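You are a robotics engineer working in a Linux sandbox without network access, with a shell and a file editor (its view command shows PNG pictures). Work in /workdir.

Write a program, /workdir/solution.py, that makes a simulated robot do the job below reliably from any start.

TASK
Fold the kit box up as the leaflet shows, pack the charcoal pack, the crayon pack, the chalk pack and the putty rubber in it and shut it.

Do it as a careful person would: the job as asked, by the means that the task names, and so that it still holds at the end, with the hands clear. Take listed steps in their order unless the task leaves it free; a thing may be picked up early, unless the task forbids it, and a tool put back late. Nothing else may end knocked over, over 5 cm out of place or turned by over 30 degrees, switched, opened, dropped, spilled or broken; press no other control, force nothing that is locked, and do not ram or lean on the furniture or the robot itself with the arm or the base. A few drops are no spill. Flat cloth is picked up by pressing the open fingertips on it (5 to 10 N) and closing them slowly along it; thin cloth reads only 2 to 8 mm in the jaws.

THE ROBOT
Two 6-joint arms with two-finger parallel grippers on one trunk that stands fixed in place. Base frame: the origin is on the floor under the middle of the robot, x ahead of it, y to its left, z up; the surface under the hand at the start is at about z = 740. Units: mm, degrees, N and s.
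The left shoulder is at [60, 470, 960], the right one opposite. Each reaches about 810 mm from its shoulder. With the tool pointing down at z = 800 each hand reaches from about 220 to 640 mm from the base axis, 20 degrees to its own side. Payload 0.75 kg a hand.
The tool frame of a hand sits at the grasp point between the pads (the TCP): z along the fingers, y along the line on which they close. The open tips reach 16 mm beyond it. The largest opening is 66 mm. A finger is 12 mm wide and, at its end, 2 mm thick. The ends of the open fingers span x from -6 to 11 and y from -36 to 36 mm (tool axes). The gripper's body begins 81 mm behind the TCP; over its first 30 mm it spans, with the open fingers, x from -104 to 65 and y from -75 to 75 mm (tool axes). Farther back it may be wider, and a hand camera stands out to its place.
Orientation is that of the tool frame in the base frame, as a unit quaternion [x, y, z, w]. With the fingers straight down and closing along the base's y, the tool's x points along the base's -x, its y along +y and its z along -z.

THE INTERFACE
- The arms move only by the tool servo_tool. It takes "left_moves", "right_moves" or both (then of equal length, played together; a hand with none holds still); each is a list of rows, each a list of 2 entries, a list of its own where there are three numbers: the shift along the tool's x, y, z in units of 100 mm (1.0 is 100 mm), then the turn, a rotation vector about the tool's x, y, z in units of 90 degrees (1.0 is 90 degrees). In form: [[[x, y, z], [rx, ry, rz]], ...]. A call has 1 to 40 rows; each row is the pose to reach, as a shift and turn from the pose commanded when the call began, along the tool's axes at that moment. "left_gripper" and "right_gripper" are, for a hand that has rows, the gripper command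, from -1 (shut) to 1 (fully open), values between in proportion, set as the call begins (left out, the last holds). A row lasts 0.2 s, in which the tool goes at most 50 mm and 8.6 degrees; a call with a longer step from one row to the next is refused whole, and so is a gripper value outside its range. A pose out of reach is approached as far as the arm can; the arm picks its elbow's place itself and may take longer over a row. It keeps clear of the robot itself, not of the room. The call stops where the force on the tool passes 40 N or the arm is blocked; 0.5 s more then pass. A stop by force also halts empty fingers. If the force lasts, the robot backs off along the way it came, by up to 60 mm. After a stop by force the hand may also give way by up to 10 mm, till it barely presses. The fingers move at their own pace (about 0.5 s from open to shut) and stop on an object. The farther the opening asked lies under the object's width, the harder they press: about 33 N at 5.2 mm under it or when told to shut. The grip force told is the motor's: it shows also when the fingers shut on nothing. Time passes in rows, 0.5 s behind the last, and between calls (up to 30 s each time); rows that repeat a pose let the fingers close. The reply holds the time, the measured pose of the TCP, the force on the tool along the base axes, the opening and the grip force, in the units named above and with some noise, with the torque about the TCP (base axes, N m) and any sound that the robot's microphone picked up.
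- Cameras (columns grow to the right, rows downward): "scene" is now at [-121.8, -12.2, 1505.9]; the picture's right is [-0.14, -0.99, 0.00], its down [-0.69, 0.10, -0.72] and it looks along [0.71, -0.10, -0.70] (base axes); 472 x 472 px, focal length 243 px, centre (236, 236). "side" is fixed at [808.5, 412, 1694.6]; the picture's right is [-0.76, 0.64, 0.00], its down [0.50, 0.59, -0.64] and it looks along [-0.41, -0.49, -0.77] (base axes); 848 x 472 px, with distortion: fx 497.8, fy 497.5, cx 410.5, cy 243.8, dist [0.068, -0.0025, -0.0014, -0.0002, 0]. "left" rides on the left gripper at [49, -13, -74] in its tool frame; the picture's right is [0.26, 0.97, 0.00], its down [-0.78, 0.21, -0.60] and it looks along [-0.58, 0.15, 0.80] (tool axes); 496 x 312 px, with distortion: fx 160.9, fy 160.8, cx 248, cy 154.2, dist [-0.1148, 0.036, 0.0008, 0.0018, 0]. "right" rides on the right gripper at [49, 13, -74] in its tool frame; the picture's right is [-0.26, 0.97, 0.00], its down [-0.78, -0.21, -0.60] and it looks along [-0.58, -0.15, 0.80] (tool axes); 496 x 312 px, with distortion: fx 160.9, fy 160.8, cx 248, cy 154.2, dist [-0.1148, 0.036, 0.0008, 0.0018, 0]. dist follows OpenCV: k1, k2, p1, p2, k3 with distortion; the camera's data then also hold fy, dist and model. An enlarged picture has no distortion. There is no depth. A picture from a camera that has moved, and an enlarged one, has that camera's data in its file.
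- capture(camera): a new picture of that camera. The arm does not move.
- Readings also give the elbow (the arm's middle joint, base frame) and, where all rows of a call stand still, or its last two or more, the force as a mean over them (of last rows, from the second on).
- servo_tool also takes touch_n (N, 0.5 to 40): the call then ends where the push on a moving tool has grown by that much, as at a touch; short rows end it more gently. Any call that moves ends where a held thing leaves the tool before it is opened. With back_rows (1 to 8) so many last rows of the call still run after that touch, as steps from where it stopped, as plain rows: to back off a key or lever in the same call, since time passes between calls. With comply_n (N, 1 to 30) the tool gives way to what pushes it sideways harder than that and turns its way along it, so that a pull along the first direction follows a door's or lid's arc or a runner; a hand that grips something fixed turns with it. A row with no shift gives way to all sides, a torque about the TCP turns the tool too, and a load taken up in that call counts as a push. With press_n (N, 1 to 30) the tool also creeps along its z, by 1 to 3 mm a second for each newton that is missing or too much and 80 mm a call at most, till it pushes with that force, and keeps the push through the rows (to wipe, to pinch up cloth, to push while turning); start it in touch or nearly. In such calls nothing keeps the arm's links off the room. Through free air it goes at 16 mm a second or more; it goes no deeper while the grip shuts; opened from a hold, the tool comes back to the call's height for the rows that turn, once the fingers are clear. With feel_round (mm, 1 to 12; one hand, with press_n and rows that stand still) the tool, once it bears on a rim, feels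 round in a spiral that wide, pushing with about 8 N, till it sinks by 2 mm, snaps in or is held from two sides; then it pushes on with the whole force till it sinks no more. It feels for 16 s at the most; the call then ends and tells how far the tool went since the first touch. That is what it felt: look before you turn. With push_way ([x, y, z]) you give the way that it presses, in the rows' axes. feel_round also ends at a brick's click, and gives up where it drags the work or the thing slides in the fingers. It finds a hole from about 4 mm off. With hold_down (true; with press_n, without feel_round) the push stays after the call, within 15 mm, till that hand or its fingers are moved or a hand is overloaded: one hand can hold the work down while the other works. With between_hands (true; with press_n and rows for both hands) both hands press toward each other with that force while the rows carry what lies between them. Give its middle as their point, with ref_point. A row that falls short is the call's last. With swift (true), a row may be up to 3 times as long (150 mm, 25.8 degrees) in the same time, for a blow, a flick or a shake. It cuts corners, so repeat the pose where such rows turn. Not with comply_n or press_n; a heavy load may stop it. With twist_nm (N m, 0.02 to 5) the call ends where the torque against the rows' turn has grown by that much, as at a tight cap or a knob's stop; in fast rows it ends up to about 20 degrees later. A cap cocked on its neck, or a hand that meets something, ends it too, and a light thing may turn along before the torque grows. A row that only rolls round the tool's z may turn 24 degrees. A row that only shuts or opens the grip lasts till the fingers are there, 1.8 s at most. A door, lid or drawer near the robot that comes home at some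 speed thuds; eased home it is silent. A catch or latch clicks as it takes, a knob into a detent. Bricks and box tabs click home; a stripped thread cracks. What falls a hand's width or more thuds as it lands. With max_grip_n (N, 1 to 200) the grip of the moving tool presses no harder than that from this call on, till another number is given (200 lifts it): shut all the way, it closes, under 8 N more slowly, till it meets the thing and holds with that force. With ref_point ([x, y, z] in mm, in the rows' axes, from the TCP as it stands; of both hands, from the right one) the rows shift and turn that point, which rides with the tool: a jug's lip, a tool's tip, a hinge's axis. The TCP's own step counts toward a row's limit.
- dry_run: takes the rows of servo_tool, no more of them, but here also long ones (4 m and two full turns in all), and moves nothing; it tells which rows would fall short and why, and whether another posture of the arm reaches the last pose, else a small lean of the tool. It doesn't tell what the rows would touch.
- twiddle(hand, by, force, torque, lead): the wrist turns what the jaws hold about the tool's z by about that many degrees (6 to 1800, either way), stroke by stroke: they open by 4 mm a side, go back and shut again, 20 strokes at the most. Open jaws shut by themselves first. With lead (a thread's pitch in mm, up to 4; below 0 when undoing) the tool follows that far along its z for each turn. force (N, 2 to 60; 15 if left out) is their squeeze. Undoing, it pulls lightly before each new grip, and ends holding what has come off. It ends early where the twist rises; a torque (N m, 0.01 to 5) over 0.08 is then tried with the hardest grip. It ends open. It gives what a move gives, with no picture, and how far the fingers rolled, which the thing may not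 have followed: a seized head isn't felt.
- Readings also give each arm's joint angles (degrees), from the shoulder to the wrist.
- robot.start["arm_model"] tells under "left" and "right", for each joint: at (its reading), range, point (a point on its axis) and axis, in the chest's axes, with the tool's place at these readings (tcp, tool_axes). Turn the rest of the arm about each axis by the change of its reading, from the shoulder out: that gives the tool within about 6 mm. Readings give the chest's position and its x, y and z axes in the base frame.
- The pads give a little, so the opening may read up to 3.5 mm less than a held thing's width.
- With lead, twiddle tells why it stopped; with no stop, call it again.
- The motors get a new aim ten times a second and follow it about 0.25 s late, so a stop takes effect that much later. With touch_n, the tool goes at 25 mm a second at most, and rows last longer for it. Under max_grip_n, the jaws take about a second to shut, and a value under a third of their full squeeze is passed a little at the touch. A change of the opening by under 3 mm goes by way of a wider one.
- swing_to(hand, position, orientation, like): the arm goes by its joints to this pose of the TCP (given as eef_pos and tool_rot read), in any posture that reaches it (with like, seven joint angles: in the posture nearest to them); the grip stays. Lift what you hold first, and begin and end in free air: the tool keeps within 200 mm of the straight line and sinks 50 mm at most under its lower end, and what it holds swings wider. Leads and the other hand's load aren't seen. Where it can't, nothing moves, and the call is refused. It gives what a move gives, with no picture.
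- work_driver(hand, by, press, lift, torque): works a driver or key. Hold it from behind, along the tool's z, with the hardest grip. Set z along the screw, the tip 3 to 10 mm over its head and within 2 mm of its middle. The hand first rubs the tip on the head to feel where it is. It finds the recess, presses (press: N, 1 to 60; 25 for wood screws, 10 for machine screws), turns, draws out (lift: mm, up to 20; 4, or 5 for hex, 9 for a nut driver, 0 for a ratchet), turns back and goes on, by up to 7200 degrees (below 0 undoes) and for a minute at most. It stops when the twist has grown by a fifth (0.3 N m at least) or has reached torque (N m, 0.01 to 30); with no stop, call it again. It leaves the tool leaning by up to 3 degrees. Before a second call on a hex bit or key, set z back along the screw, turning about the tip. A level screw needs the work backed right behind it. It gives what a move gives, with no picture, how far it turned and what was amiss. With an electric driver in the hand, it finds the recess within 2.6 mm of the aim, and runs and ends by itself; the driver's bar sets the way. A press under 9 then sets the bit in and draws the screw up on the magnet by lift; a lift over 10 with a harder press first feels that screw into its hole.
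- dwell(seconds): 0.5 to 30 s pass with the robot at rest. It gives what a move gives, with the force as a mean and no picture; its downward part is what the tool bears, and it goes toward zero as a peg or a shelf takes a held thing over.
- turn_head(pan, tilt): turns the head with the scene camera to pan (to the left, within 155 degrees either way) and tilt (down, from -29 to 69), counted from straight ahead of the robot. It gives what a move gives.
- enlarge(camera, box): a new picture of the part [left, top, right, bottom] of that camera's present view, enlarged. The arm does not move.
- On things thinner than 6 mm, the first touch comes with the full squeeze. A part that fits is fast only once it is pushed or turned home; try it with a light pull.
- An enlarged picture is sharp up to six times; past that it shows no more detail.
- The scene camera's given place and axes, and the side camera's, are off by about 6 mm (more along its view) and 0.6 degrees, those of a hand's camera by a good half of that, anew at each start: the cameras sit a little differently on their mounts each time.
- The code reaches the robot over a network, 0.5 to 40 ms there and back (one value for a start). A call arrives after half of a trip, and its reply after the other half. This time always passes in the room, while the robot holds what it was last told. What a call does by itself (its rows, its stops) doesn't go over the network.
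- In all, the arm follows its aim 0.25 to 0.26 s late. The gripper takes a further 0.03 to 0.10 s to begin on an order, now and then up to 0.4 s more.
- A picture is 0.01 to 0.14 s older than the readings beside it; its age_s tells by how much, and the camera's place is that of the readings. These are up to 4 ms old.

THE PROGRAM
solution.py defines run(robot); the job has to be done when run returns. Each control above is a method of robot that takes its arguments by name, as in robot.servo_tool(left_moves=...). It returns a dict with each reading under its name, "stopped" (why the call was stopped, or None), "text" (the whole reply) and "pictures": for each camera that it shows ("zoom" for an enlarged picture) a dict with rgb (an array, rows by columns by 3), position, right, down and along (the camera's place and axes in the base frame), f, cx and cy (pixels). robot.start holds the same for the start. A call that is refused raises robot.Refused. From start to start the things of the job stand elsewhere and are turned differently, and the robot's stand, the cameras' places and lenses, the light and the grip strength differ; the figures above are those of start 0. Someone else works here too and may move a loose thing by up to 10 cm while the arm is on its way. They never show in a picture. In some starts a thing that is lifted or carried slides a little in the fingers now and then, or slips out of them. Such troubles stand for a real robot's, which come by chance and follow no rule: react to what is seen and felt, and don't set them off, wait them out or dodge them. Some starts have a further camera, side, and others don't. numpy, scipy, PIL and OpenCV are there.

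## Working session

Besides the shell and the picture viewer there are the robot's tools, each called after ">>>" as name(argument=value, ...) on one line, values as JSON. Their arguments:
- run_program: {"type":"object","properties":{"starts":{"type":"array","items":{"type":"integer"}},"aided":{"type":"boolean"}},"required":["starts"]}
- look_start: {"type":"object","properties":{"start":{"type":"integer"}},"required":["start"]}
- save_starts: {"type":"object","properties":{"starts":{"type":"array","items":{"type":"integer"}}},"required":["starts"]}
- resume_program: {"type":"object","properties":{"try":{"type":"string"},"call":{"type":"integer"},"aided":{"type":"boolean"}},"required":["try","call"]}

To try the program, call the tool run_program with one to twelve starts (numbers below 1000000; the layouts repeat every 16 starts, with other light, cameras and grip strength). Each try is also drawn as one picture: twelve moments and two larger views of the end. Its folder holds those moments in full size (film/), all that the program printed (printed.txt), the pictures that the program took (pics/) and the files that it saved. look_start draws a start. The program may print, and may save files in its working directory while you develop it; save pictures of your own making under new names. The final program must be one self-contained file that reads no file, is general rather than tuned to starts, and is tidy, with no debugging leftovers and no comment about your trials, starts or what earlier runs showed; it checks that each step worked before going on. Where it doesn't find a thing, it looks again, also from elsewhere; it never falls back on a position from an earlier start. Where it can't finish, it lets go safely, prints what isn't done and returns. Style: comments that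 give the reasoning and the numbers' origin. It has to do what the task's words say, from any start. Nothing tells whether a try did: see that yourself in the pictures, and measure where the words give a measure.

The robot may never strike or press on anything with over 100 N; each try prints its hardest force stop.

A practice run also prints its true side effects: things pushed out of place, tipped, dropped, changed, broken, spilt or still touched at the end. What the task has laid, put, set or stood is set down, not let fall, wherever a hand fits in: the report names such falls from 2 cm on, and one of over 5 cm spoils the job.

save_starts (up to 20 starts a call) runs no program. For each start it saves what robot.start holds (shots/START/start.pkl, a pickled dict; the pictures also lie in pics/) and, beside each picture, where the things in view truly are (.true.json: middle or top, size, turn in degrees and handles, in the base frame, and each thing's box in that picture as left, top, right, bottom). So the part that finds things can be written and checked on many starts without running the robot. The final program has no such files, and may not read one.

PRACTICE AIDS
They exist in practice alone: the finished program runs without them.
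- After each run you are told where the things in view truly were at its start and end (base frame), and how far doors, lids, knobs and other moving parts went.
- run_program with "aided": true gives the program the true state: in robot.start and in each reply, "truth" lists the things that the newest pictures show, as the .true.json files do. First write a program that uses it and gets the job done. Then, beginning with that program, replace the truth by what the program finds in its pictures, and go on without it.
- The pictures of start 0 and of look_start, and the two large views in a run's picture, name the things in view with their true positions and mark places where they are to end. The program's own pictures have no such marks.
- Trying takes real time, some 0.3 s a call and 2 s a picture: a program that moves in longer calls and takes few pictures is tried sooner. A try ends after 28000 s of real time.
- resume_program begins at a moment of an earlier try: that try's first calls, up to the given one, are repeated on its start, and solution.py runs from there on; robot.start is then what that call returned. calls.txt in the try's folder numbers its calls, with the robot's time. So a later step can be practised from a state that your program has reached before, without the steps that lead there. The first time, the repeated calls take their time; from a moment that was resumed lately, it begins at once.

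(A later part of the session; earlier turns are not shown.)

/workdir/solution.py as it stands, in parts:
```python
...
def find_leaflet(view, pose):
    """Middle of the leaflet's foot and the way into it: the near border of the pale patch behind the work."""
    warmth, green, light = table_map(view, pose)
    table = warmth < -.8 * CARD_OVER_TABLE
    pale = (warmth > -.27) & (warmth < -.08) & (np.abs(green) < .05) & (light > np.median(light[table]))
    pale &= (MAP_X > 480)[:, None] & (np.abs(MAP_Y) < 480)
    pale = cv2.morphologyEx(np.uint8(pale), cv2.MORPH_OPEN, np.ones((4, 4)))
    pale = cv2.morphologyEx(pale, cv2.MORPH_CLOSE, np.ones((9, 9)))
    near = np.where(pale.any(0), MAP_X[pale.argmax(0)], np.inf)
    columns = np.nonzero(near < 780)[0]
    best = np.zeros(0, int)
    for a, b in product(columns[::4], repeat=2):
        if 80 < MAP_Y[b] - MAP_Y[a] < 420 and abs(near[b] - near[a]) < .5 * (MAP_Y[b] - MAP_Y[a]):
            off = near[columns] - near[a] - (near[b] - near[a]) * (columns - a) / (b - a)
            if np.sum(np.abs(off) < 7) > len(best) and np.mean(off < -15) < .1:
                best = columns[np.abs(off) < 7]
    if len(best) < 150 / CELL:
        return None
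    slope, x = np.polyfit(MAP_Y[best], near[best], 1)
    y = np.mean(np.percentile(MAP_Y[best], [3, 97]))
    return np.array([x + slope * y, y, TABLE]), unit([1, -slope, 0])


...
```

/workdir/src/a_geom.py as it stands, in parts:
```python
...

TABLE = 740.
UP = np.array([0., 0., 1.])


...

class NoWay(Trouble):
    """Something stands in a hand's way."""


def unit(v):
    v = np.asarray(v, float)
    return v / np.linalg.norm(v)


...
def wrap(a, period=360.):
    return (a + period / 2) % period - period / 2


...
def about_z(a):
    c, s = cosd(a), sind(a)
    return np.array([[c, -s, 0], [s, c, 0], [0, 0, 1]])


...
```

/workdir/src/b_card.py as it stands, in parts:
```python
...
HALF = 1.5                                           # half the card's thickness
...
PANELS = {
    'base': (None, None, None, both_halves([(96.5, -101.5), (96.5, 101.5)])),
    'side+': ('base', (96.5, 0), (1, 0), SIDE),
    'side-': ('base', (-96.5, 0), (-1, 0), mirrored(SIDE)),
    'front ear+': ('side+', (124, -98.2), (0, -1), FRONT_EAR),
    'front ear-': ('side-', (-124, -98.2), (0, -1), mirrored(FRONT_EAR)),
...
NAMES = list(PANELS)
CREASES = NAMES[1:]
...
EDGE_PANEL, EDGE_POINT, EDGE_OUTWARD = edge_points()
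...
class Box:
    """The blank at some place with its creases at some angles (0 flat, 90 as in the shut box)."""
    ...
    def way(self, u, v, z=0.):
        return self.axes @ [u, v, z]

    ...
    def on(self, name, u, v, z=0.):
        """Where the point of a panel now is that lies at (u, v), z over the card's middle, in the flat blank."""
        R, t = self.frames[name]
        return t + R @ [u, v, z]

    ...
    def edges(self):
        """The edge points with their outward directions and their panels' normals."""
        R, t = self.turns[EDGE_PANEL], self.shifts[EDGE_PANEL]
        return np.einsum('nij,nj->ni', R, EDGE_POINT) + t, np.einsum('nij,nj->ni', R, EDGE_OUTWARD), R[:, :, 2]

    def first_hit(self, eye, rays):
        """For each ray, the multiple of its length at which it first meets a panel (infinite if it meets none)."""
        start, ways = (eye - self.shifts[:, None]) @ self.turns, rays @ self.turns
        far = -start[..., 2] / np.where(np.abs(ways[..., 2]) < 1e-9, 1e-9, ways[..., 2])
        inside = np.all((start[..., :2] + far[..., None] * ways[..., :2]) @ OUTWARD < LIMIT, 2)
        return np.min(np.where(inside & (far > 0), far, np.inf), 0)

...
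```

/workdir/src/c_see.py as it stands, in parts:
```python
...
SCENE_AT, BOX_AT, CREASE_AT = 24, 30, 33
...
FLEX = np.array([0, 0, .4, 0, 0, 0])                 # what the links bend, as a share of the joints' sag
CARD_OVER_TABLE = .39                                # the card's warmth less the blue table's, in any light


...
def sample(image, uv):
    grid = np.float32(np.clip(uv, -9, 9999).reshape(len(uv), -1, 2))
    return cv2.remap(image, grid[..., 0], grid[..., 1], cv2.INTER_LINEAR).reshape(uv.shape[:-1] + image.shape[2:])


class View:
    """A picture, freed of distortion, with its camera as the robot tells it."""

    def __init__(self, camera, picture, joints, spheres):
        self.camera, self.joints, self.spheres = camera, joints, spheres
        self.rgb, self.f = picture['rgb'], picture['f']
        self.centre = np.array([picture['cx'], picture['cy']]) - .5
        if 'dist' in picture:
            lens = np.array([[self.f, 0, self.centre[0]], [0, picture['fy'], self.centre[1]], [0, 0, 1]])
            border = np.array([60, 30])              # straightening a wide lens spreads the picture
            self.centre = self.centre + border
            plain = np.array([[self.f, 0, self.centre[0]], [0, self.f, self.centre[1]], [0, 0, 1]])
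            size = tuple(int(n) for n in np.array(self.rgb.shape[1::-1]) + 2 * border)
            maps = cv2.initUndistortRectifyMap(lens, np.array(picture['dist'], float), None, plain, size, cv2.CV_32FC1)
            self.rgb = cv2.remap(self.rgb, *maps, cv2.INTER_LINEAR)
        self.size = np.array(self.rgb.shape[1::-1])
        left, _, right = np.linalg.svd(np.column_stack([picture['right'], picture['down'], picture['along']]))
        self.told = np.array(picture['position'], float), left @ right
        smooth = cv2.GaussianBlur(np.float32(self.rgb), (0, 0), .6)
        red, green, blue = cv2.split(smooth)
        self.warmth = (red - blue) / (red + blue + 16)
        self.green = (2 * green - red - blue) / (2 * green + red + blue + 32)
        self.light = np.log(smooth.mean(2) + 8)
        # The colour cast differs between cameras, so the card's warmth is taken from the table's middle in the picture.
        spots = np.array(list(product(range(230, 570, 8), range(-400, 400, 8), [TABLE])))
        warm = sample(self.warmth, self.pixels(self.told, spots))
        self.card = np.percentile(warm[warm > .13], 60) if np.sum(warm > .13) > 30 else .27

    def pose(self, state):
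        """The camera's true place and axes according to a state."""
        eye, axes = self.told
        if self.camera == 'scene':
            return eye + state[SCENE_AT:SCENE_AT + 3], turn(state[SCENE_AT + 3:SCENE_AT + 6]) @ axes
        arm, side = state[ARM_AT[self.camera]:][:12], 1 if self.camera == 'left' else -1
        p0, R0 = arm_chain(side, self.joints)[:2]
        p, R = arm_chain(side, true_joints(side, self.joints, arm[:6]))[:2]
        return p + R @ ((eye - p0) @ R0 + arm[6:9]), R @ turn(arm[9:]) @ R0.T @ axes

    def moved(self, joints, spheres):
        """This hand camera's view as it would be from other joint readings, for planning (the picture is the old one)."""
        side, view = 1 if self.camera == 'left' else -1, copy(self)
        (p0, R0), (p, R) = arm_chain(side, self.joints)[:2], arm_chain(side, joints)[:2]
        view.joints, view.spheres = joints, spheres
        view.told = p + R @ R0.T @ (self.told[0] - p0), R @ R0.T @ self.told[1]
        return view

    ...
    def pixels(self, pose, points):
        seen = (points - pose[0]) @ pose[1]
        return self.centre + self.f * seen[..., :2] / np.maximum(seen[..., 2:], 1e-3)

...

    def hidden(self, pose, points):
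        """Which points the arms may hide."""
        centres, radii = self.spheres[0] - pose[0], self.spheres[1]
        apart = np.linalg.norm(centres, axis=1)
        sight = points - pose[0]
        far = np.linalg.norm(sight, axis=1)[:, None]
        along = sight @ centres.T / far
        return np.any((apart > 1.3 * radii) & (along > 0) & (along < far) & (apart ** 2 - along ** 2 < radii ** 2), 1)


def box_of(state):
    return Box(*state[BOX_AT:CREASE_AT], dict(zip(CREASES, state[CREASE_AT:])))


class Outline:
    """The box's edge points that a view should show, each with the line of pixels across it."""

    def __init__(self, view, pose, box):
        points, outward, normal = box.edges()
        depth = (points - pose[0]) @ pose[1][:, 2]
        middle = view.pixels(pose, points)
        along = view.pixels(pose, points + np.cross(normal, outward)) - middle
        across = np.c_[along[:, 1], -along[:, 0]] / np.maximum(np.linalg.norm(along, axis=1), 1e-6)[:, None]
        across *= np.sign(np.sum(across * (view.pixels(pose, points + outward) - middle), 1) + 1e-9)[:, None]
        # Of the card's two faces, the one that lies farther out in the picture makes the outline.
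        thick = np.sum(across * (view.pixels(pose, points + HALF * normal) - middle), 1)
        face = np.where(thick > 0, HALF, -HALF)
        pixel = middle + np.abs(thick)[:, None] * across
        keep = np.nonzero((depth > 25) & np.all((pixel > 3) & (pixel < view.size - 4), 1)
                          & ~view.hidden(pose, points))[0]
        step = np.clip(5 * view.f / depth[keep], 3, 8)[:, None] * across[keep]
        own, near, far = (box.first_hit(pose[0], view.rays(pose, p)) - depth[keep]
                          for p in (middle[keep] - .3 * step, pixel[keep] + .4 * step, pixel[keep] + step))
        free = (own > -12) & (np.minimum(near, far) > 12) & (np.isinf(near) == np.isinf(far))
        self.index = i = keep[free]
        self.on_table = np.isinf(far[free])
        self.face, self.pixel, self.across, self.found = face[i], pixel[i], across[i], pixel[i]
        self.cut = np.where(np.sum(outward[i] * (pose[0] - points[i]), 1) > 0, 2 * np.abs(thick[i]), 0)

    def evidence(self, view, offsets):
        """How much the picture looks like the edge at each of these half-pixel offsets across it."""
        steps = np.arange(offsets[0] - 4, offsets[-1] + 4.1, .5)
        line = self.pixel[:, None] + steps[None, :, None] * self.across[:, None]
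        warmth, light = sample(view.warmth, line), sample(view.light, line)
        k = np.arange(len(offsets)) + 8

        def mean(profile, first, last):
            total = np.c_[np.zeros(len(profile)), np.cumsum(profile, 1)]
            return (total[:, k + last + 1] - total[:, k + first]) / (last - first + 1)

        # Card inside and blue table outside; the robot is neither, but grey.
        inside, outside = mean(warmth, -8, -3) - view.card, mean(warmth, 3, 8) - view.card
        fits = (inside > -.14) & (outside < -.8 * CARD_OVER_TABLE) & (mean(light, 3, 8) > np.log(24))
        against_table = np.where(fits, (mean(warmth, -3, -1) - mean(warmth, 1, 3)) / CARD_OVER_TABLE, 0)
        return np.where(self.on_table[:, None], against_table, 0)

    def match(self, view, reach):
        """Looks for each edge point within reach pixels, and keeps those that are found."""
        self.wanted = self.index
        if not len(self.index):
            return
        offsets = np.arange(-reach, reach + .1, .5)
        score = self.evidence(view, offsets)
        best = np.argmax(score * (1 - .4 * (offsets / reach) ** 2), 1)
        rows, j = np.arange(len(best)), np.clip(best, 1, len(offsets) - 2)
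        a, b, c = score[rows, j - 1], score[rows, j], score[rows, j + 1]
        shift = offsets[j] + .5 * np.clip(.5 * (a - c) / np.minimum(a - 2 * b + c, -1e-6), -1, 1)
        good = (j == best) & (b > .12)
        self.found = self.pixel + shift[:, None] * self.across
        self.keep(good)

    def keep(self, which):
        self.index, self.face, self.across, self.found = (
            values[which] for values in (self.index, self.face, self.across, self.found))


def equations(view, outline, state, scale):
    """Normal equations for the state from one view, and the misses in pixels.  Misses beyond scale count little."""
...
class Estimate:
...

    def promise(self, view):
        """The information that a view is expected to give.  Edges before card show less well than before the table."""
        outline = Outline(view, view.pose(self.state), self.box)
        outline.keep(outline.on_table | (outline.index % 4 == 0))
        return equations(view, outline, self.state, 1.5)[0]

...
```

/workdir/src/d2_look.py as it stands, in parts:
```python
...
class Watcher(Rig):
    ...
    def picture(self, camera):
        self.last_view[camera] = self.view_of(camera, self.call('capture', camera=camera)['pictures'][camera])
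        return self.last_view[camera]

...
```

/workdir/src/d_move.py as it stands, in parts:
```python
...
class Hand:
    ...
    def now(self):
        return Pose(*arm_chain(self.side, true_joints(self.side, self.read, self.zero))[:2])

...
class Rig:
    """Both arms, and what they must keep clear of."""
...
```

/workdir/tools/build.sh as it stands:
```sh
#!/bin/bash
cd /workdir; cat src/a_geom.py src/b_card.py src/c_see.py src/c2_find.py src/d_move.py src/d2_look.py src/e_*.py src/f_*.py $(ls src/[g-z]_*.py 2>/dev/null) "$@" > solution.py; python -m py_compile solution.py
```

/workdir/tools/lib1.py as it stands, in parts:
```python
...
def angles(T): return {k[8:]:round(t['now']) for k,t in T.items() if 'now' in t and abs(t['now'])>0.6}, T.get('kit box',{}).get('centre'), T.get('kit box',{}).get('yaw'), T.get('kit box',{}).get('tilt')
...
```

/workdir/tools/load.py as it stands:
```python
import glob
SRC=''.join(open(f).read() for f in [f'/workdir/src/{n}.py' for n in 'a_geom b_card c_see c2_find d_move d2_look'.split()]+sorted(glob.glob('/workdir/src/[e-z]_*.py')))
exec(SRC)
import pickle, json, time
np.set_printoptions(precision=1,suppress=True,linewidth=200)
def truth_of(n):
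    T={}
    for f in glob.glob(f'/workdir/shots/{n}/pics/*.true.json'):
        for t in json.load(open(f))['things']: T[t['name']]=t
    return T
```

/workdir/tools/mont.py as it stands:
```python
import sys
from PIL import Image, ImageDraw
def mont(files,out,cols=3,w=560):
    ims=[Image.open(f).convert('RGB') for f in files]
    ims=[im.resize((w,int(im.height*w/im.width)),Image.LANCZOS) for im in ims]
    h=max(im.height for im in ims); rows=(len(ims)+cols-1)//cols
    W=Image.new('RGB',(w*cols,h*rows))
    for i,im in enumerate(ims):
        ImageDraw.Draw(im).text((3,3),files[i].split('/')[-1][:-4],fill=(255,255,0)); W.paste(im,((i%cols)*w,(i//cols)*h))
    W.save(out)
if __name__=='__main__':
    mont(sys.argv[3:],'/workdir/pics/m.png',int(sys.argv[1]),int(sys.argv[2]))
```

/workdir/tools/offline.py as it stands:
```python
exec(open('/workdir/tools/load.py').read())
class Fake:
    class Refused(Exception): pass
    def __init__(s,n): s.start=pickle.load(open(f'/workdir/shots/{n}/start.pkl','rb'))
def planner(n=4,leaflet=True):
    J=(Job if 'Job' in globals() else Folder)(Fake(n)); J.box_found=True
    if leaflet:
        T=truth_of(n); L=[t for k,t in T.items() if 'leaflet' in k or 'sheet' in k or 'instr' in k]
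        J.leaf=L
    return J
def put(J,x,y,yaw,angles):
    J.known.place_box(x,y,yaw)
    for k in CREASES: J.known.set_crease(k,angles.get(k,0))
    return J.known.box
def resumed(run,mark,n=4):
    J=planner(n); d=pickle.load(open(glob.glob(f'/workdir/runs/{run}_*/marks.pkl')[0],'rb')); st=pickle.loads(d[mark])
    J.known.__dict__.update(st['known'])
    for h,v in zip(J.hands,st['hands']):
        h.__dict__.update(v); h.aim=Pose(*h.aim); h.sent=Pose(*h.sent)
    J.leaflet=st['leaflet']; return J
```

View /workdir/start0/pics/000_scene.png

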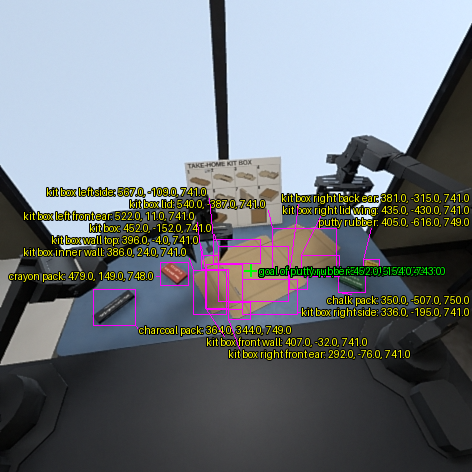

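```bash
cd /workdir && cat > /tmp/p.py <<'E'
exec(open('/workdir/tools/load.py').read())
for n in range(16):
    T=truth_of(n)
    s='%2d '%n
    for k in ('kit box','charcoal pack','crayon pack','chalk pack','putty rubber'):
        t=T.get(k); s+=' %s %s'%(k[:4],(int(t['centre'][0]),int(t['centre'][1]),int(t['yaw'])) if t else None)
    print(s,[ (k,t.get('centre'),t.get('yaw')) for k,t in T.items() if not k.startswith('kit box') and 'pack' not in k and 'putty' not in k])
E
python /tmp/p.py; ls runs/071_start4 runs/071_start4/pics | head -60
```

```text
 0  kit  (452, -152, -159) char (364, 344, 132) cray (479, 149, 43) chal (350, -507, 50) putt (405, -616, -128) []
 1  kit  (429, 60, 165) char (541, 477, 56) cray (349, 317, 73) chal (408, -410, -133) putt (597, -128, -60) []
 2  kit  (378, 162, 173) char (260, 472, -53) cray (495, 480, 158) chal (435, -280, 89) putt (557, -20, 165) []
 3  kit  (463, 29, 12) char (487, 541, -103) cray (621, 513, 96) chal (477, -360, 108) putt (284, -278, 82) []
 4  kit  (412, 35, -165) char (512, 430, -65) cray (650, 365, 138) chal (631, -557, 45) putt (500, -499, 42) []
 5  kit  (416, 188, 151) char (418, 579, 127) cray (333, 430, -155) chal (442, -405, -169) putt (395, -217, -33) []
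 6  kit  (377, 61, 176) char (265, 505, 141) cray (601, 361, -72) chal (523, -375, -121) putt (437, -392, -117) []
 7  kit  (398, 74, 174) char (249, 456, -74) cray (678, 278, -144) chal (302, -467, 17) putt (252, -346, -3) []
 8  kit  (393, 0, -160) char (400, 347, 90) cray (542, 307, 141) chal (425, -513, 53) putt (280, -447, 94) []
 9  kit  (380, -148, 170) char (292, 291, 125) cray (406, 206, 108) chal (541, -398, 122) putt (538, -517, 169) []
10  kit  (420, 89, 162) char (320, 415, 95) cray (467, 417, 105) chal (437, -372, -15) putt (661, -302, 65) []
11  kit  (368, 75, 173) char (419, 408, -75) cray (590, 366, 27) chal (543, -333, -97) putt (280, -411, 144) []
12  kit  (316, 138, -172) char (310, 456, 72) cray (545, 149, -88) chal (290, -330, 137) putt (321, -476, 137) []
13  kit  (373, -8, -167) char (252, 289, 139) cray (540, 289, -119) chal (427, -540, 140) putt (222, -330, -21) []
14  kit  (289, 89, -172) char (420, 333, 113) cray (588, 266, 69) chal (471, -418, -138) putt (308, -384, 37) []
15  kit  (326, 1, -157) char (565, 436, 178) cray (408, 352, -4) chal (343, -496, -168) putt (572, -407, 71) []
runs/071_start4:
calls.txt
film
film.png
log.pkl
look0372.pkl
look0387.pkl
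look0402.pkl
look0416.pkl
look0433.pkl
look0469.pkl
marks.pkl
pics
printed.txt
solution.py
trace.txt

runs/071_start4/pics:
419_right.json
419_right.png
429_zoom.json
429_zoom.png
433_zoom.json
433_zoom.png
434_left.json
434_left.png
435_right.json
435_right.png
444_zoom.json
444_zoom.png
448_zoom.json
448_zoom.png
449_left.json
449_left.png
450_right.json
450_right.png
461_zoom.json
461_zoom.png
464_zoom.json
464_zoom.png
465_left.json
465_left.png
466_right.json
466_right.png
476_scene.json
476_scene.png
477_zoom.json
477_zoom.png
479_right.json
479_right.png
481_right.json
481_right.png
488_zoom.json
488_zoom.png
490_zoom.json
490_zoom.png
495_zoom.json
495_zoom.png
496_zoom.json
496_zoom.png
```

```bash
cd /workdir && cp -r src old/src_0310 && cat > /tmp/col.py <<'E'
exec(open('/workdir/tools/load.py').read())
import os
rows={}
for n in sorted(int(k) for k in os.listdir('shots')):
    st=pickle.load(open(f'shots/{n}/start.pkl','rb'))
    for cam in ('scene','left','right'):
        pic=st['pictures'][cam]; v=View(cam,pic,None,None)
        T={t['name']:t for t in json.load(open(f'shots/{n}/pics/000_{cam}.true.json'))['things']}
        C=np.dstack([v.warmth,v.green,v.light])
        spots=np.array(list(product(range(230,570,8),range(-400,400,8),[TABLE])))
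        s=sample(C,v.pixels(v.told,spots)); w=s[s[:,0]>.13]
        if len(w)<200: continue
        tint=np.median(w,0); rows.setdefault('tint',[]).append(tint)
        tb=s[(s[:,0]<tint[0]-.31)&(s[:,2]>3)]; rows.setdefault('table',[]).append(np.median(tb,0)-tint)
        for k in ('charcoal pack','crayon pack','chalk pack','putty rubber'):
            if k in T:
                t=T[k]; g=np.array([[a*t['size'][0],b*t['size'][1],t['size'][2]/2] for a in np.linspace(-.4,.4,9) for b in np.linspace(-.35,.35,5)])@about_z(t['yaw']).T+t['centre']
                px=v.pixels(v.told,g)
                if np.all((px>0)&(px<v.size)): rows.setdefault(k,[]).append(np.median(sample(C,px),0)-tint)
np.set_printoptions(precision=2)
for k,r in rows.items(): print(k,len(r),*[np.percentile(np.array(r)[:,i],[5,25,50,75,95]) for i in range(3)])
E
python /tmp/col.py; python tools/mont.py 2 700 shots/0/pics/000_left.png shots/9/pics/000_left.png shots/13/pics/000_right.png shots/7/pics/000_right.png
```

```text
tint 96 [0.2  0.24 0.27 0.29 0.31] [-0.    0.01  0.01  0.02  0.02] [4.73 4.87 4.94 5.04 5.16]
table 96 [-0.4  -0.39 -0.38 -0.38 -0.36] [-0.02 -0.02 -0.01 -0.01 -0.  ] [-0.31 -0.26 -0.21 -0.17 -0.12]
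charcoal pack 64 [-0.39 -0.3  -0.24 -0.23 -0.22] [-0.02 -0.02 -0.01 -0.01 -0.01] [-1.28 -0.83 -0.7  -0.49 -0.3 ]
crayon pack 78 [-0.26 -0.17  0.08  0.13  0.14] [-0.18 -0.16 -0.14 -0.03 -0.01] [-1.59 -0.75 -0.28 -0.2  -0.1 ]
chalk pack 67 [-0.38 -0.27 -0.26 -0.25 -0.21] [-0.01  0.03  0.11  0.14  0.16] [-1.3  -0.61 -0.41 -0.34 -0.26]
putty rubber 72 [-0.37 -0.2   0.12  0.19  0.3 ] [-0.02 -0.    0.06  0.07  0.1 ] [-1.43 -0.43 -0.15 -0.08  0.03]
```

View /workdir/pics/m.png

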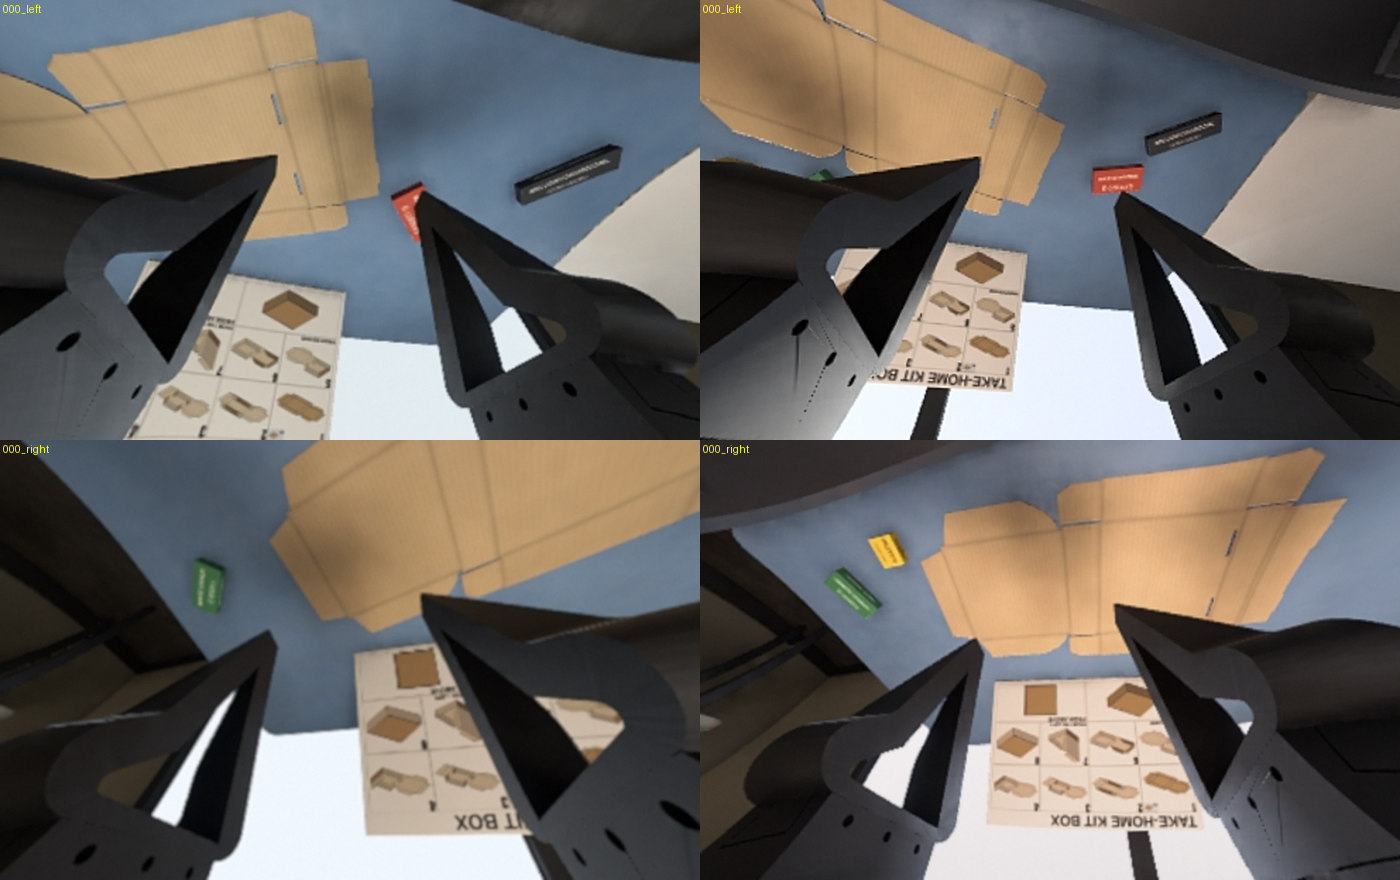

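```bash
cd /workdir && python - <<'E'
import re
p='src/b_card.py'; s=open(p).read()
s+='''

# ---------------------------------------------------------------------------------------------------- the packs
PACKS = {'charcoal pack': (135, 36, 18), 'crayon pack': (98, 52, 17), 'chalk pack': (86, 44, 20),
         'putty rubber': (46, 40, 18)}


class Pack:
    """A pack that lies flat, with the middle of its underside at a point and its long side along yaw."""

    def __init__(self, name, origin, yaw):
        self.name, self.size = name, np.array(PACKS[name], float)
        self.origin, self.yaw, self.axes = np.array(origin, float), yaw, about_z(yaw)

    def at(self, shares):
        """Points given in shares of length and width (from the middle) and of height."""
        return self.origin + (np.array(shares) * self.size) @ self.axes.T

    def corners(self):
        return self.at(list(product((-.5, .5), (-.5, .5), (0, 1))))

    def spheres(self):
        """Spheres as high as the pack, all round its rim."""
        inside = .5 - self.size[2] / 2 / self.size[:2]
        centres = self.at(list(product(np.linspace(-1, 1, 7) * inside[0], (-inside[1], inside[1]), [.5])))
        return centres, np.full(len(centres), self.size[2] / 2)

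    def gaps(self, spheres):
        beyond = np.abs((spheres[0] - self.at([0, 0, .5])) @ self.axes) - self.size / 2
        return np.linalg.norm(np.maximum(beyond, 0), axis=1) - spheres[1]
'''
open(p,'w').write(s)

p='src/c_see.py'; s=open(p).read()
s=s.replace('''CARD_OVER_TABLE = .39                                # the card's warmth less the blue table's, in any light
''','''# Warmth, greenness and lightness (see View) less those of the card; so taken they hardly change with light and camera.
COLOURS = {'card': (0, 0, -.15), 'table': (-.38, -.01, -.3), 'paper': (-.2, -.01, .3), 'charcoal pack': (-.24, -.01, -.8),
           'crayon pack': (.12, -.15, -.25), 'chalk pack': (-.25, .12, -.4), 'putty rubber': (.2, .07, -.1)}
KINDS = list(COLOURS)
TABLE_WARMTH = COLOURS['table'][0]
''')
s=s.replace('''    def __init__(self, camera, picture, joints, spheres):
''','''    def __init__(self, camera, picture, joints, spheres, tint=None):
''')
a=s.index("        self.warmth = (red - blue)"); b=s.index("    def pose(self, state):")
s=s[:a]+'''        colours = np.dstack([(red - blue) / (red + blue + 16), (2 * green - red - blue) / (2 * green + red + blue + 32),
                             np.log(smooth.mean(2) + 8)])
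        # The colour cast differs between cameras.  Unless it is known, the card's colour is taken from the warm part
        # of the table's middle, or else a usual one.
        if tint is None:
            spots = sample(colours, self.pixels(self.told, np.array(list(product(range(230, 570, 8), range(-400, 400, 8),
                                                                                 [TABLE])))))
            warm = spots[spots[:, 0] > .13]
            tint = np.median(warm, 0) if len(warm) > 30 else np.array([.27, .01, 4.95])
        self.tint, self.colours = tint, np.float32(colours - tint)

'''+s[b:]
s=s.replace('''    def hidden(self, pose, points):
        """Which points the arms may hide."""
''','''    def kinds(self, pixels):
        """For each pixel the number of the nearest colour, or -1 where it is black or outside the picture."""
        colours = sample(self.colours, pixels)
        # Shadows change the lightness far more than the rest.
        nearest = np.argmin(np.sum(((colours[..., None, :] - list(COLOURS.values())) / [.05, .035, .35]) ** 2, -1), -1)
        inside = np.all((pixels >= 0) & (pixels <= self.size - 1), -1)
        return np.where(inside & (colours[..., 2] > -2.5), nearest, -1)

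    def hidden(self, pose, points):
        """Which points the arms may hide, or the plate that carries them."""
''')
s=s.replace('''        return np.any((apart > 1.3 * radii) & (along > 0) & (along < far) & (apart ** 2 - along ** 2 < radii ** 2), 1)
''','''        over_plate = points[:, 0] - sight[:, 0] * (PLATE[1] - points[:, 2]) / np.maximum(-sight[:, 2], 1) < PLATE[0] + 4
        return over_plate | np.any(
            (apart > 1.3 * radii) & (along > 0) & (along < far) & (apart ** 2 - along ** 2 < radii ** 2), 1)
''')
s=s.replace("        self.index = i = keep[free]\n        self.on_table = np.isinf(far[free])\n","        self.index = i = keep[free]\n")
s=s.replace('''        free = (own > -12) & (np.minimum(near, far) > 12) & (np.isinf(near) == np.isinf(far))
''','''        free = (own > -12) & np.isinf(near) & np.isinf(far)
''')
s=s.replace('''        self.cut = np.where(np.sum(outward[i] * (pose[0] - points[i]), 1) > 0, 2 * np.abs(thick[i]), 0)
''','')
s=s.replace('''"""The box's edge points that a view should show, each with the line of pixels across it."""''','''"""The box's edge points that a view should show against the table, each with the line of pixels across it."""''')
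s=s.replace('''        warmth, light = sample(view.warmth, line), sample(view.light, line)
''','''        warmth, _, light = np.moveaxis(sample(view.colours, line), 2, 0)
''')
a=s.index("        inside, outside = mean(warmth"); b=s.index("    def match(")
s=s[:a]+'''        fits = (mean(warmth, -8, -3) > -.14) & (mean(warmth, 3, 8) < .82 * TABLE_WARMTH) & (mean(light, 3, 8) > -1.8)
        return np.where(fits, (mean(warmth, 1, 3) - mean(warmth, -3, -1)) / TABLE_WARMTH, 0)

'''+s[b:]
a=s.index("    def promise(self"); 
s=s[:a]+'''    def loosen(self, index, spread):
        """Adds to the doubt about one unknown."""
        self.cov[index, index] += spread ** 2

    def promise(self, view):
        """The information that a view is expected to give."""
        return equations(view, Outline(view, view.pose(self.state), self.box), self.state, 1.5)[0]

    def fit(self, views, reaches, first=None):
        """State and covariance that fit the views, and the numbers of the edge points wanted and of those that fit."""
        state, known = (self.state if first is None else first).copy(), np.linalg.inv(self.cov)
        for reach in reaches:
            outlines = [Outline(view, view.pose(state), box_of(state)) for view in views]
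            for view, outline in zip(views, outlines):
                outline.match(view, reach)
            for scale in (max(reach / 2.5, 1), max(reach / 5, .8)):
                parts = [equations(view, outline, state, scale) for view, outline in zip(views, outlines)]
                information = known + sum(part[0] for part in parts)
                state -= np.linalg.solve(information, known @ (state - self.state) + sum(part[1] for part in parts))
        return (state, np.linalg.inv(information), np.concatenate([outline.wanted for outline in outlines]),
                np.concatenate([outline.index[np.abs(part[2]) < 1.8] for outline, part in zip(outlines, parts)]))

    def scan(self, views, state, guesses):
        """Tries the doubtful creases at all angles, and the guesses for several at once, against the box's silhouette.

        The edge fit only finds what is near the estimate; this finds a fold that has not turned out as meant.
        """
        shadows, spread = [Silhouette(view, view.pose(state)) for view in views], np.sqrt(np.diag(self.cov))

        def worth(trial):
            off = (trial - self.state)[CREASE_AT:] / np.maximum(spread[CREASE_AT:], 2)
            box = box_of(trial)
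            return sum(shadow.cover(box) for shadow in shadows) - 25 * np.sum(np.log(1 + off ** 2))

        def changed(angles):
            trial = state.copy()
            trial[[CREASE_AT + CREASES.index(name) for name in angles]] = list(angles.values())
            return trial

        doubtful = [name for name in CREASES if spread[CREASE_AT + CREASES.index(name)] > 3]
        state = max([state] + [changed(guess) for guess in guesses], key=worth)
        for name in doubtful:
            state = max([state] + [changed({name: angle}) for angle in range(-48 * ('ear' in name), 125, 6)], key=worth)
        for step, name in product((6, 3, 3), doubtful):
            angle = state[CREASE_AT + CREASES.index(name)]
            state = max([state, changed({name: angle - step}), changed({name: angle + step})], key=worth)
        return state


class Silhouette:
    """A view as votes: card speaks for the box being in front of a pixel, table against it."""

    def __init__(self, view, pose):
        self.view, self.pose = view, pose
        pixels = np.dstack(np.meshgrid(*(np.arange(0., n, 2) for n in view.size)))
        kinds, rays = view.kinds(pixels), view.rays(pose, pixels.reshape(-1, 2))
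        points = pose[0] + rays * ((TABLE + 30 - pose[0][2]) / np.minimum(rays[:, 2:], -.05))
        self.votes = np.float32(kinds == 0) - np.float32(kinds == 1)
        self.votes[view.hidden(pose, points).reshape(kinds.shape)] = 0

    def cover(self, box):
        """The sum of the votes, in pixels, that the box would cover."""
        points, _, normal = box.edges()
        shape = np.zeros(self.votes.shape, np.uint8)
        ahead = (points - self.pose[0]) @ self.pose[1][:, 2] > 15
        for face in (HALF, -HALF):
            pixels = np.int32(self.view.pixels(self.pose, (points + face * normal)[ahead]) * 8)
            for outline in np.split(pixels, np.nonzero(np.diff(EDGE_PANEL[ahead]))[0] + 1):
                if len(outline) > 2:
                    cv2.fillConvexPoly(shape, cv2.convexHull(outline), 1, shift=4)
        return 4 * cv2.sumElems(self.votes * shape)[0]
'''
open(p,'w').write(s)

p='src/a_geom.py'; s=open(p).read()
s=s.replace('''TABLE = 740.
''','''TABLE = 740.
PLATE = 185., 838.                                   # x and z of the front edge of the plate that carries the arms
''')
s=s.replace('''class NoWay(Trouble):
    """Something stands in a hand's way."""
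''','''class NoWay(Trouble):
    """Something stands in a hand's way."""


class NoPlan(Trouble):
    """The hands cannot do a step where the things are now.  Nothing has moved."""
''')
open(p,'w').write(s)
E
cat > src/c2_find.py <<'E'


# ---------------------------------------------------------------------------------------------------- finding
CELL = 4.                                            # mm per cell of the table's map
MAP_X, MAP_Y = np.arange(60, 900, CELL), np.arange(-800, 800, CELL)


def table_map(view, pose, height=0.):
    """The kinds of colour that a view shows, laid on a plane at this height over the table; -1 where unseen."""
    spots = np.dstack([*np.meshgrid(MAP_X, MAP_Y, indexing='ij'), np.full((len(MAP_X), len(MAP_Y)), TABLE + height)])
    kinds = view.kinds(view.pixels(pose, spots))
    return np.where(view.hidden(pose, spots.reshape(-1, 3)).reshape(kinds.shape), -1, kinds)


def on_map(polygons, half):
    """A square patch of map, with the polygons (in mm from its middle) filled in."""
    shape = np.zeros((2 * half + 1,) * 2, np.uint8)
    for polygon in polygons:
        cv2.fillPoly(shape, [np.int32(np.round((polygon[:, 1::-1] / CELL + half) * 16))], 1, shift=4)
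    return shape


def matches(votes, shape):
    """For each cell of the map, the sum of the votes under the shape when it is put there."""
    return cv2.matchTemplate(cv2.copyMakeBorder(np.float32(votes), *[len(shape) // 2] * 4, cv2.BORDER_CONSTANT),
                             np.float32(shape), cv2.TM_CCORR)


def peak(score):
    i, j = np.unravel_index(np.argmax(score), score.shape)
    return score[i, j], MAP_X[i], MAP_Y[j]


def find_box(view, pose, box, yaws):
    """Share covered, x, y and yaw at which the box's shadow, as cast from the camera, best covers the card seen."""
    kinds, found = table_map(view, pose), []
    for yaw in yaws:
        trial = Box(*box.origin[:2], yaw, box.angles)
        rays = [np.array([trial.on(name, *corner) for corner in PANELS[name][3]]) - pose[0] for name in NAMES]
        shape = on_map([pose[0] + ray * (TABLE - pose[0][2]) / ray[:, 2:] - trial.origin for ray in rays], int(430 / CELL))
        # Card counts inside the shape, table in a band round it.
        score = matches(1. * (kinds == 0) - (kinds == 1), 2. * shape - cv2.dilate(shape, np.ones((15, 15))))
        found.append((*peak(score / shape.sum()), yaw))
    return max(found)


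def find_leaflet(view, pose):
    """Middle of the leaflet's foot and the way into it: the near border of the pale patch behind the work."""
    pale = (table_map(view, pose) == KINDS.index('paper')) & (MAP_X > 480)[:, None] & (np.abs(MAP_Y) < 480)
    pale = cv2.morphologyEx(np.uint8(pale), cv2.MORPH_OPEN, np.ones((3, 3)))
    pale = cv2.morphologyEx(pale, cv2.MORPH_CLOSE, np.ones((9, 9)))
    near = np.where(pale.any(0), MAP_X[pale.argmax(0)], np.inf)
    columns = np.nonzero(near < 780)[0]
    best = np.zeros(0, int)
    for a, b in product(columns[::4], repeat=2):
        if 80 < MAP_Y[b] - MAP_Y[a] < 420 and abs(near[b] - near[a]) < .5 * (MAP_Y[b] - MAP_Y[a]):
            off = near[columns] - near[a] - (near[b] - near[a]) * (columns - a) / (b - a)
            if np.sum(np.abs(off) < 7) > len(best) and np.mean(off < -15) < .1:
                best = columns[np.abs(off) < 7]
    if len(best) < 150 / CELL:
        return None
    slope, x = np.polyfit(MAP_Y[best], near[best], 1)
    y = np.mean(np.percentile(MAP_Y[best], [3, 97]))
    return np.array([x + slope * y, y, TABLE]), unit([1, -slope, 0])


def pack_votes(kinds, name):
    """A pack's colour speaks for it, other things against it.  White may be its print, and black the robot."""
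    neutral = [-1, KINDS.index('paper'), KINDS.index('charcoal pack')]
    return np.where(kinds == KINDS.index(name), 1., np.where(np.isin(kinds, neutral), 0., -1.))


def find_pack(kinds, name):
    """Where on a map (9 mm over the table) a patch of the pack's colour and size lies amid table or card, if anywhere."""
    found, ground = [], 1. * np.isin(kinds, (0, 1)) - (kinds > 1)
    for yaw in range(0, 180, 10):
        shape = on_map([Pack(name, (0, 0, 0), yaw).corners()[[0, 2, 6, 4]]], 24)
        ring = cv2.dilate(shape, np.ones((11, 11))) - cv2.dilate(shape, np.ones((7, 7)))
        score = matches(pack_votes(kinds, name), shape) / shape.sum()
        found.append((*peak(np.minimum(score, matches(ground, ring) / ring.sum() + .3) + .1 * score), yaw))
    score, x, y, yaw = max(found)
    return Pack(name, (x, y, TABLE), yaw) if score > .2 else None


def fit_pack(view, pose, pack, box):
    """The pack moved so that its silhouette best covers its colour in a view; None if that is not seen near it."""
    reach = view.pixels(pose, pack.corners()[:, None] + 35. * np.array(list(product((-1, 1), (-1, 1), [0])))).reshape(-1, 2)
    low, high = np.clip(reach.min(0), 0, view.size - 2), np.clip(reach.max(0), 2, view.size)
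    step = max(high - low) / 200
    pixels = np.dstack(np.meshgrid(*(np.arange(a, b + step, step) for a, b in zip(low, high))))
    votes, rays = pack_votes(view.kinds(pixels), pack.name), view.rays(pose, pixels.reshape(-1, 2))
    depth = (pack.origin[2] + pack.size[2] / 2 - pose[0][2]) / np.minimum(rays[:, 2], -.05)
    unseen = (view.hidden(pose, pose[0] + rays * depth[:, None]) | (box.first_hit(pose[0], rays) < depth - 10)
              ).reshape(votes.shape)
    votes[unseen] = 0

    def shape(trial):
        corners = np.int32((view.pixels(pose, trial.corners()) - low) / step * 16)
        return cv2.fillConvexPoly(np.zeros(votes.shape, np.uint8), cv2.convexHull(corners), 1, shift=4) > 0

    def best_of(offsets):
        """The mean of the best offsets (along, across, turn): where part of it is hidden, several are as good."""
        trials = [Pack(pack.name, pack.origin + pack.axes @ [a, b, 0], pack.yaw + c) for a, b, c in offsets]
        score = np.array([votes[shape(trial)].sum() for trial in trials])
        a, b, c = np.mean(np.array(offsets)[score >= score.max() - .003 * abs(score.max())], 0)
        return Pack(pack.name, pack.origin + pack.axes @ [a, b, 0], pack.yaw + c)

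    pack = best_of(list(product(range(-24, 25, 8), range(-24, 25, 8), [0])))
    pack = best_of([(0, 0, c) for c in range(-90, 90, 6)])
    for size in (4, 4, 2, 2, 1, 1):
        pack = best_of(size * np.array(list(product((-1, 0, 1), repeat=3))))
    inside = shape(pack)
    seen = inside & ~unseen
    spilt = np.sum(votes[cv2.dilate(np.uint8(inside), np.ones((25, 25))) > cv2.dilate(np.uint8(inside), np.ones((7, 7)))] > 0)
    good = seen.sum() > .4 * inside.sum() > 0 and votes[seen].mean() > .4 and spilt < .2 * inside.sum()
    return pack if good else None
E
cat > /tmp/t1.py <<'E'
exec(open('/workdir/tools/offline.py').read())
import os
for n in sorted(int(k) for k in os.listdir('shots')):
    J=Rig(Fake(n)); st=J.robot.start
    sph=[np.concatenate(part) for part in zip(*(hand.spheres() for hand in J.hands))]
    v=View('scene',st['pictures']['scene'],None,sph); T=truth_of(n); t0=time.time()
    c,x,y,yaw=find_box(v,v.told,Box(400,0,0,{}),range(-180,180,3)); tb=T['kit box']
    s='%3d box %.2f %4.0f %4.0f %4.0f'%(n,c,x-tb['centre'][0],y-tb['centre'][1],wrap(yaw-tb['yaw']))
    L=find_leaflet(v,v.told); s+=' L %s'%(None if L is None else (L[0][:2].round().astype(int).tolist(),round(np.degrees(np.arctan2(L[1][1],L[1][0])))),)
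    K=table_map(v,v.told,9)
    for k in PACKS:
        p=find_pack(K,k); t=T[k]
        s+=' | '+('none' if p is None else '%3.0f %3.0f %3.0f'%(*(p.origin[:2]-t['centre'][:2]),wrap(p.yaw-t['yaw'],180)))
        if p is None or np.linalg.norm(p.origin[:2]-t['centre'][:2])>25: s+=' hid' if v.hidden(v.told,np.array([t['centre']]))[0] else ' VIS'
    print(s,'%.1fs'%(time.time()-t0))
E
export OMP_NUM_THREADS=1 OPENBLAS_NUM_THREADS=1; python /tmp/t1.py
```

```text
  0 box 1.27   -4   -8    0 L None |   0  -4  -2 |   1  -5  -3 |  -2 -13   0 |  -9 -12 -82 1.2s
  1 box 1.12   -5    0    0 L ([524, 4], -9) | -305 -853  34 VIS |  -5   3  -3 |  -4  -2  -7 | none hid 1.5s
  2 box 1.14   14   -2   -2 L None |   8   0   3 |  13  -8   2 |   5  -4   1 |   3  -4 -15 1.5s
  3 box 1.02   -3   19    0 L ([581, 194], 14) |   1  27   3 VIS |   3  27   4 VIS |   3  12   2 |  -4  14  68 1.3s
  4 box 1.17   16    1    0 L None |  16  18  -5 |  22  11   2 |  25 -15  -5 VIS |  16  -9  78 1.0s
  5 box 1.11    4   -4   -1 L None |  -2  -7   3 |  -1  -2  -5 |   2  -7  -1 |   1   1   3 1.0s
  6 box 1.13    3   -9    1 L ([514, -38], -5) |  -9  -9  -1 |  -5 -13   2 |   5  -5  -9 |  -1   0  87 1.0s
  7 box 1.14  -10   -6    0 L ([516, -32], -7) | 519 -800  64 VIS | -34  -2  -6 hid | -10 -13   3 | -16 -10   3 1.0s
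  8 box 1.20  -17   -4    1 L None | -16  -7   0 | -14  -7  -1 | -17  -3  -3 | -20  -1   6 0.9s
  9 box 1.12    8    8    1 L None |   0  13  -5 |   2  10   2 |   7   6   8 |   2  13 -19 0.9s
 10 box 1.14    4   -5    0 L None | -80 -763  -5 VIS |   1 -13  -5 |  -1  -4  -5 |  -5   2  -5 1.1s
 11 box 1.06  -12    5    1 L ([498, 70], -6) | -19   0  -5 | -18  -2   3 | -15   5   7 | -12   3 -24 0.9s
 12 box 0.99    8  -14   -2 L None |   2 -12  -2 |   3 -13  -2 |   2 -18   3 |  -1 -24 -17 0.9s
 13 box 1.18   -1   -4    2 L ([537, -74], 11) | 300 -989  -9 VIS |  -4  -1  -1 |   1   0   0 |   2 -10  81 0.9s
 14 box 0.89   -1   11    1 L ([585, -4], -6) |   0  15  -3 |   0  14   1 |  -3  14  -2 |  -4  16  83 0.9s
 15 box 1.06   10   -1   -2 L ([573, -4], 6) |   7  -8   2 |   4  -4   4 |   5   0  -2 |   0  -1  79 0.9s
100 box 1.19  -12   -7    0 L ([548, -82], 7) | 132 -1166  25 VIS | -18 -13   2 | -15   0 -15 | -16   6  78 0.9s
117 box 1.02   12    0   -1 L None |   6  -3   3 |   7  -2  -5 |  14  -7  -1 |  12   1   3 1.1s
134 box 1.16    7    3    1 L ([528, 66], -3) |  -1  11  -1 |   7  11   2 |   5   3   1 |  -5   8  87 1.0s
151 box 1.19   10    2    0 L ([517, 10], -1) |   7   8   4 |  -6  10  34 |   2  -5   3 |   0  -2 -27 1.1s
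168 box 1.17   -5   -4    1 L None |  -8  -3   0 |  -6  -3  -1 |  -1  -7   7 |  -4  -5  26 0.9s
185 box 1.11   -4   -8    1 L ([519, -170], -9) | -16 -11   5 | -14 -10   2 |  -1  -6  -2 |  -6  -3 -19 1.0s
202 box 1.17    0   -5    0 L None |  -4  -7   5 |  -7  -5  -5 |   3 -12  -5 |  -5  -6  85 1.0s
219 box 1.12    8    5    1 L ([510, 4], -7) |  -3   8   5 |   2   6  -7 |  13   9   7 |  12   7   6 1.1s
236 box 1.00    0    6    1 L None |  -6  12  -2 |  -5  11  -2 |   6   2   3 |   3   4  13 1.2s
253 box 1.18   -1    8   -1 L None | 296 -985   1 VIS |  -4   7  -1 | -11  12   0 | none hid 1.2s
270 box 0.89    3   -1    1 L ([584, -24], -6) |   0   3  -3 |   0   2   1 |   1   2  -2 |  -4   8  83 1.5s
287 box 1.07   10   -5   -2 L None |  -1   0   2 |   0   0   4 |   1 -12  -2 |   0  -9  79 1.4s
304 box 1.22   -4   -4    0 L None |  -4   3  -2 |  -3   3  -3 |   6 -14   0 |  -1 -12 -82 1.4s
321 box 1.17   -4  -16    0 L ([544, -52], -17) |  -9 -21   4 |  -5 -13  -3 |  -4 -18   3 | none hid 1.5s
338 box 1.08   14    2    1 L None |   8   4   3 |  13   5   2 |  21   0   1 | none hid 1.5s
355 box 1.24   -7   -1    0 L ([577, 156], 14) |  -7  -1   3 |  -5  -1   4 |  -1  -8   2 | -12  -2  88 1.6s
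```

```bash
cd /workdir && cat > /tmp/t2.py <<'E'
exec(open('/workdir/tools/offline.py').read())
import sys
pal=np.array([(200,160,100),(70,100,160),(255,255,255),(20,20,20),(255,0,0),(0,200,0),(255,255,0),(120,0,120)],np.uint8)
rows=[]
for n in map(int,sys.argv[1:]):
    J=Rig(Fake(n)); st=J.robot.start
    sph=[np.concatenate(part) for part in zip(*(hand.spheres() for hand in J.hands))]
    v=View('scene',st['pictures']['scene'],None,sph)
    K=table_map(v,v.told,9)
    spots = np.dstack([*np.meshgrid(MAP_X, MAP_Y, indexing='ij'), np.full((len(MAP_X), len(MAP_Y)), TABLE + 9)])
    rows.append(np.hstack([pal[K][::-1,::-1],sample(v.rgb,v.pixels(v.told,spots))[::-1,::-1]]))
cv2.imwrite('pics/m.png',cv2.resize(np.vstack(rows)[...,::-1],None,fx=1.7,fy=1.7,interpolation=cv2.INTER_NEAREST))
E
python /tmp/t2.py 1 7 13 12
```

```text
(no output)
```

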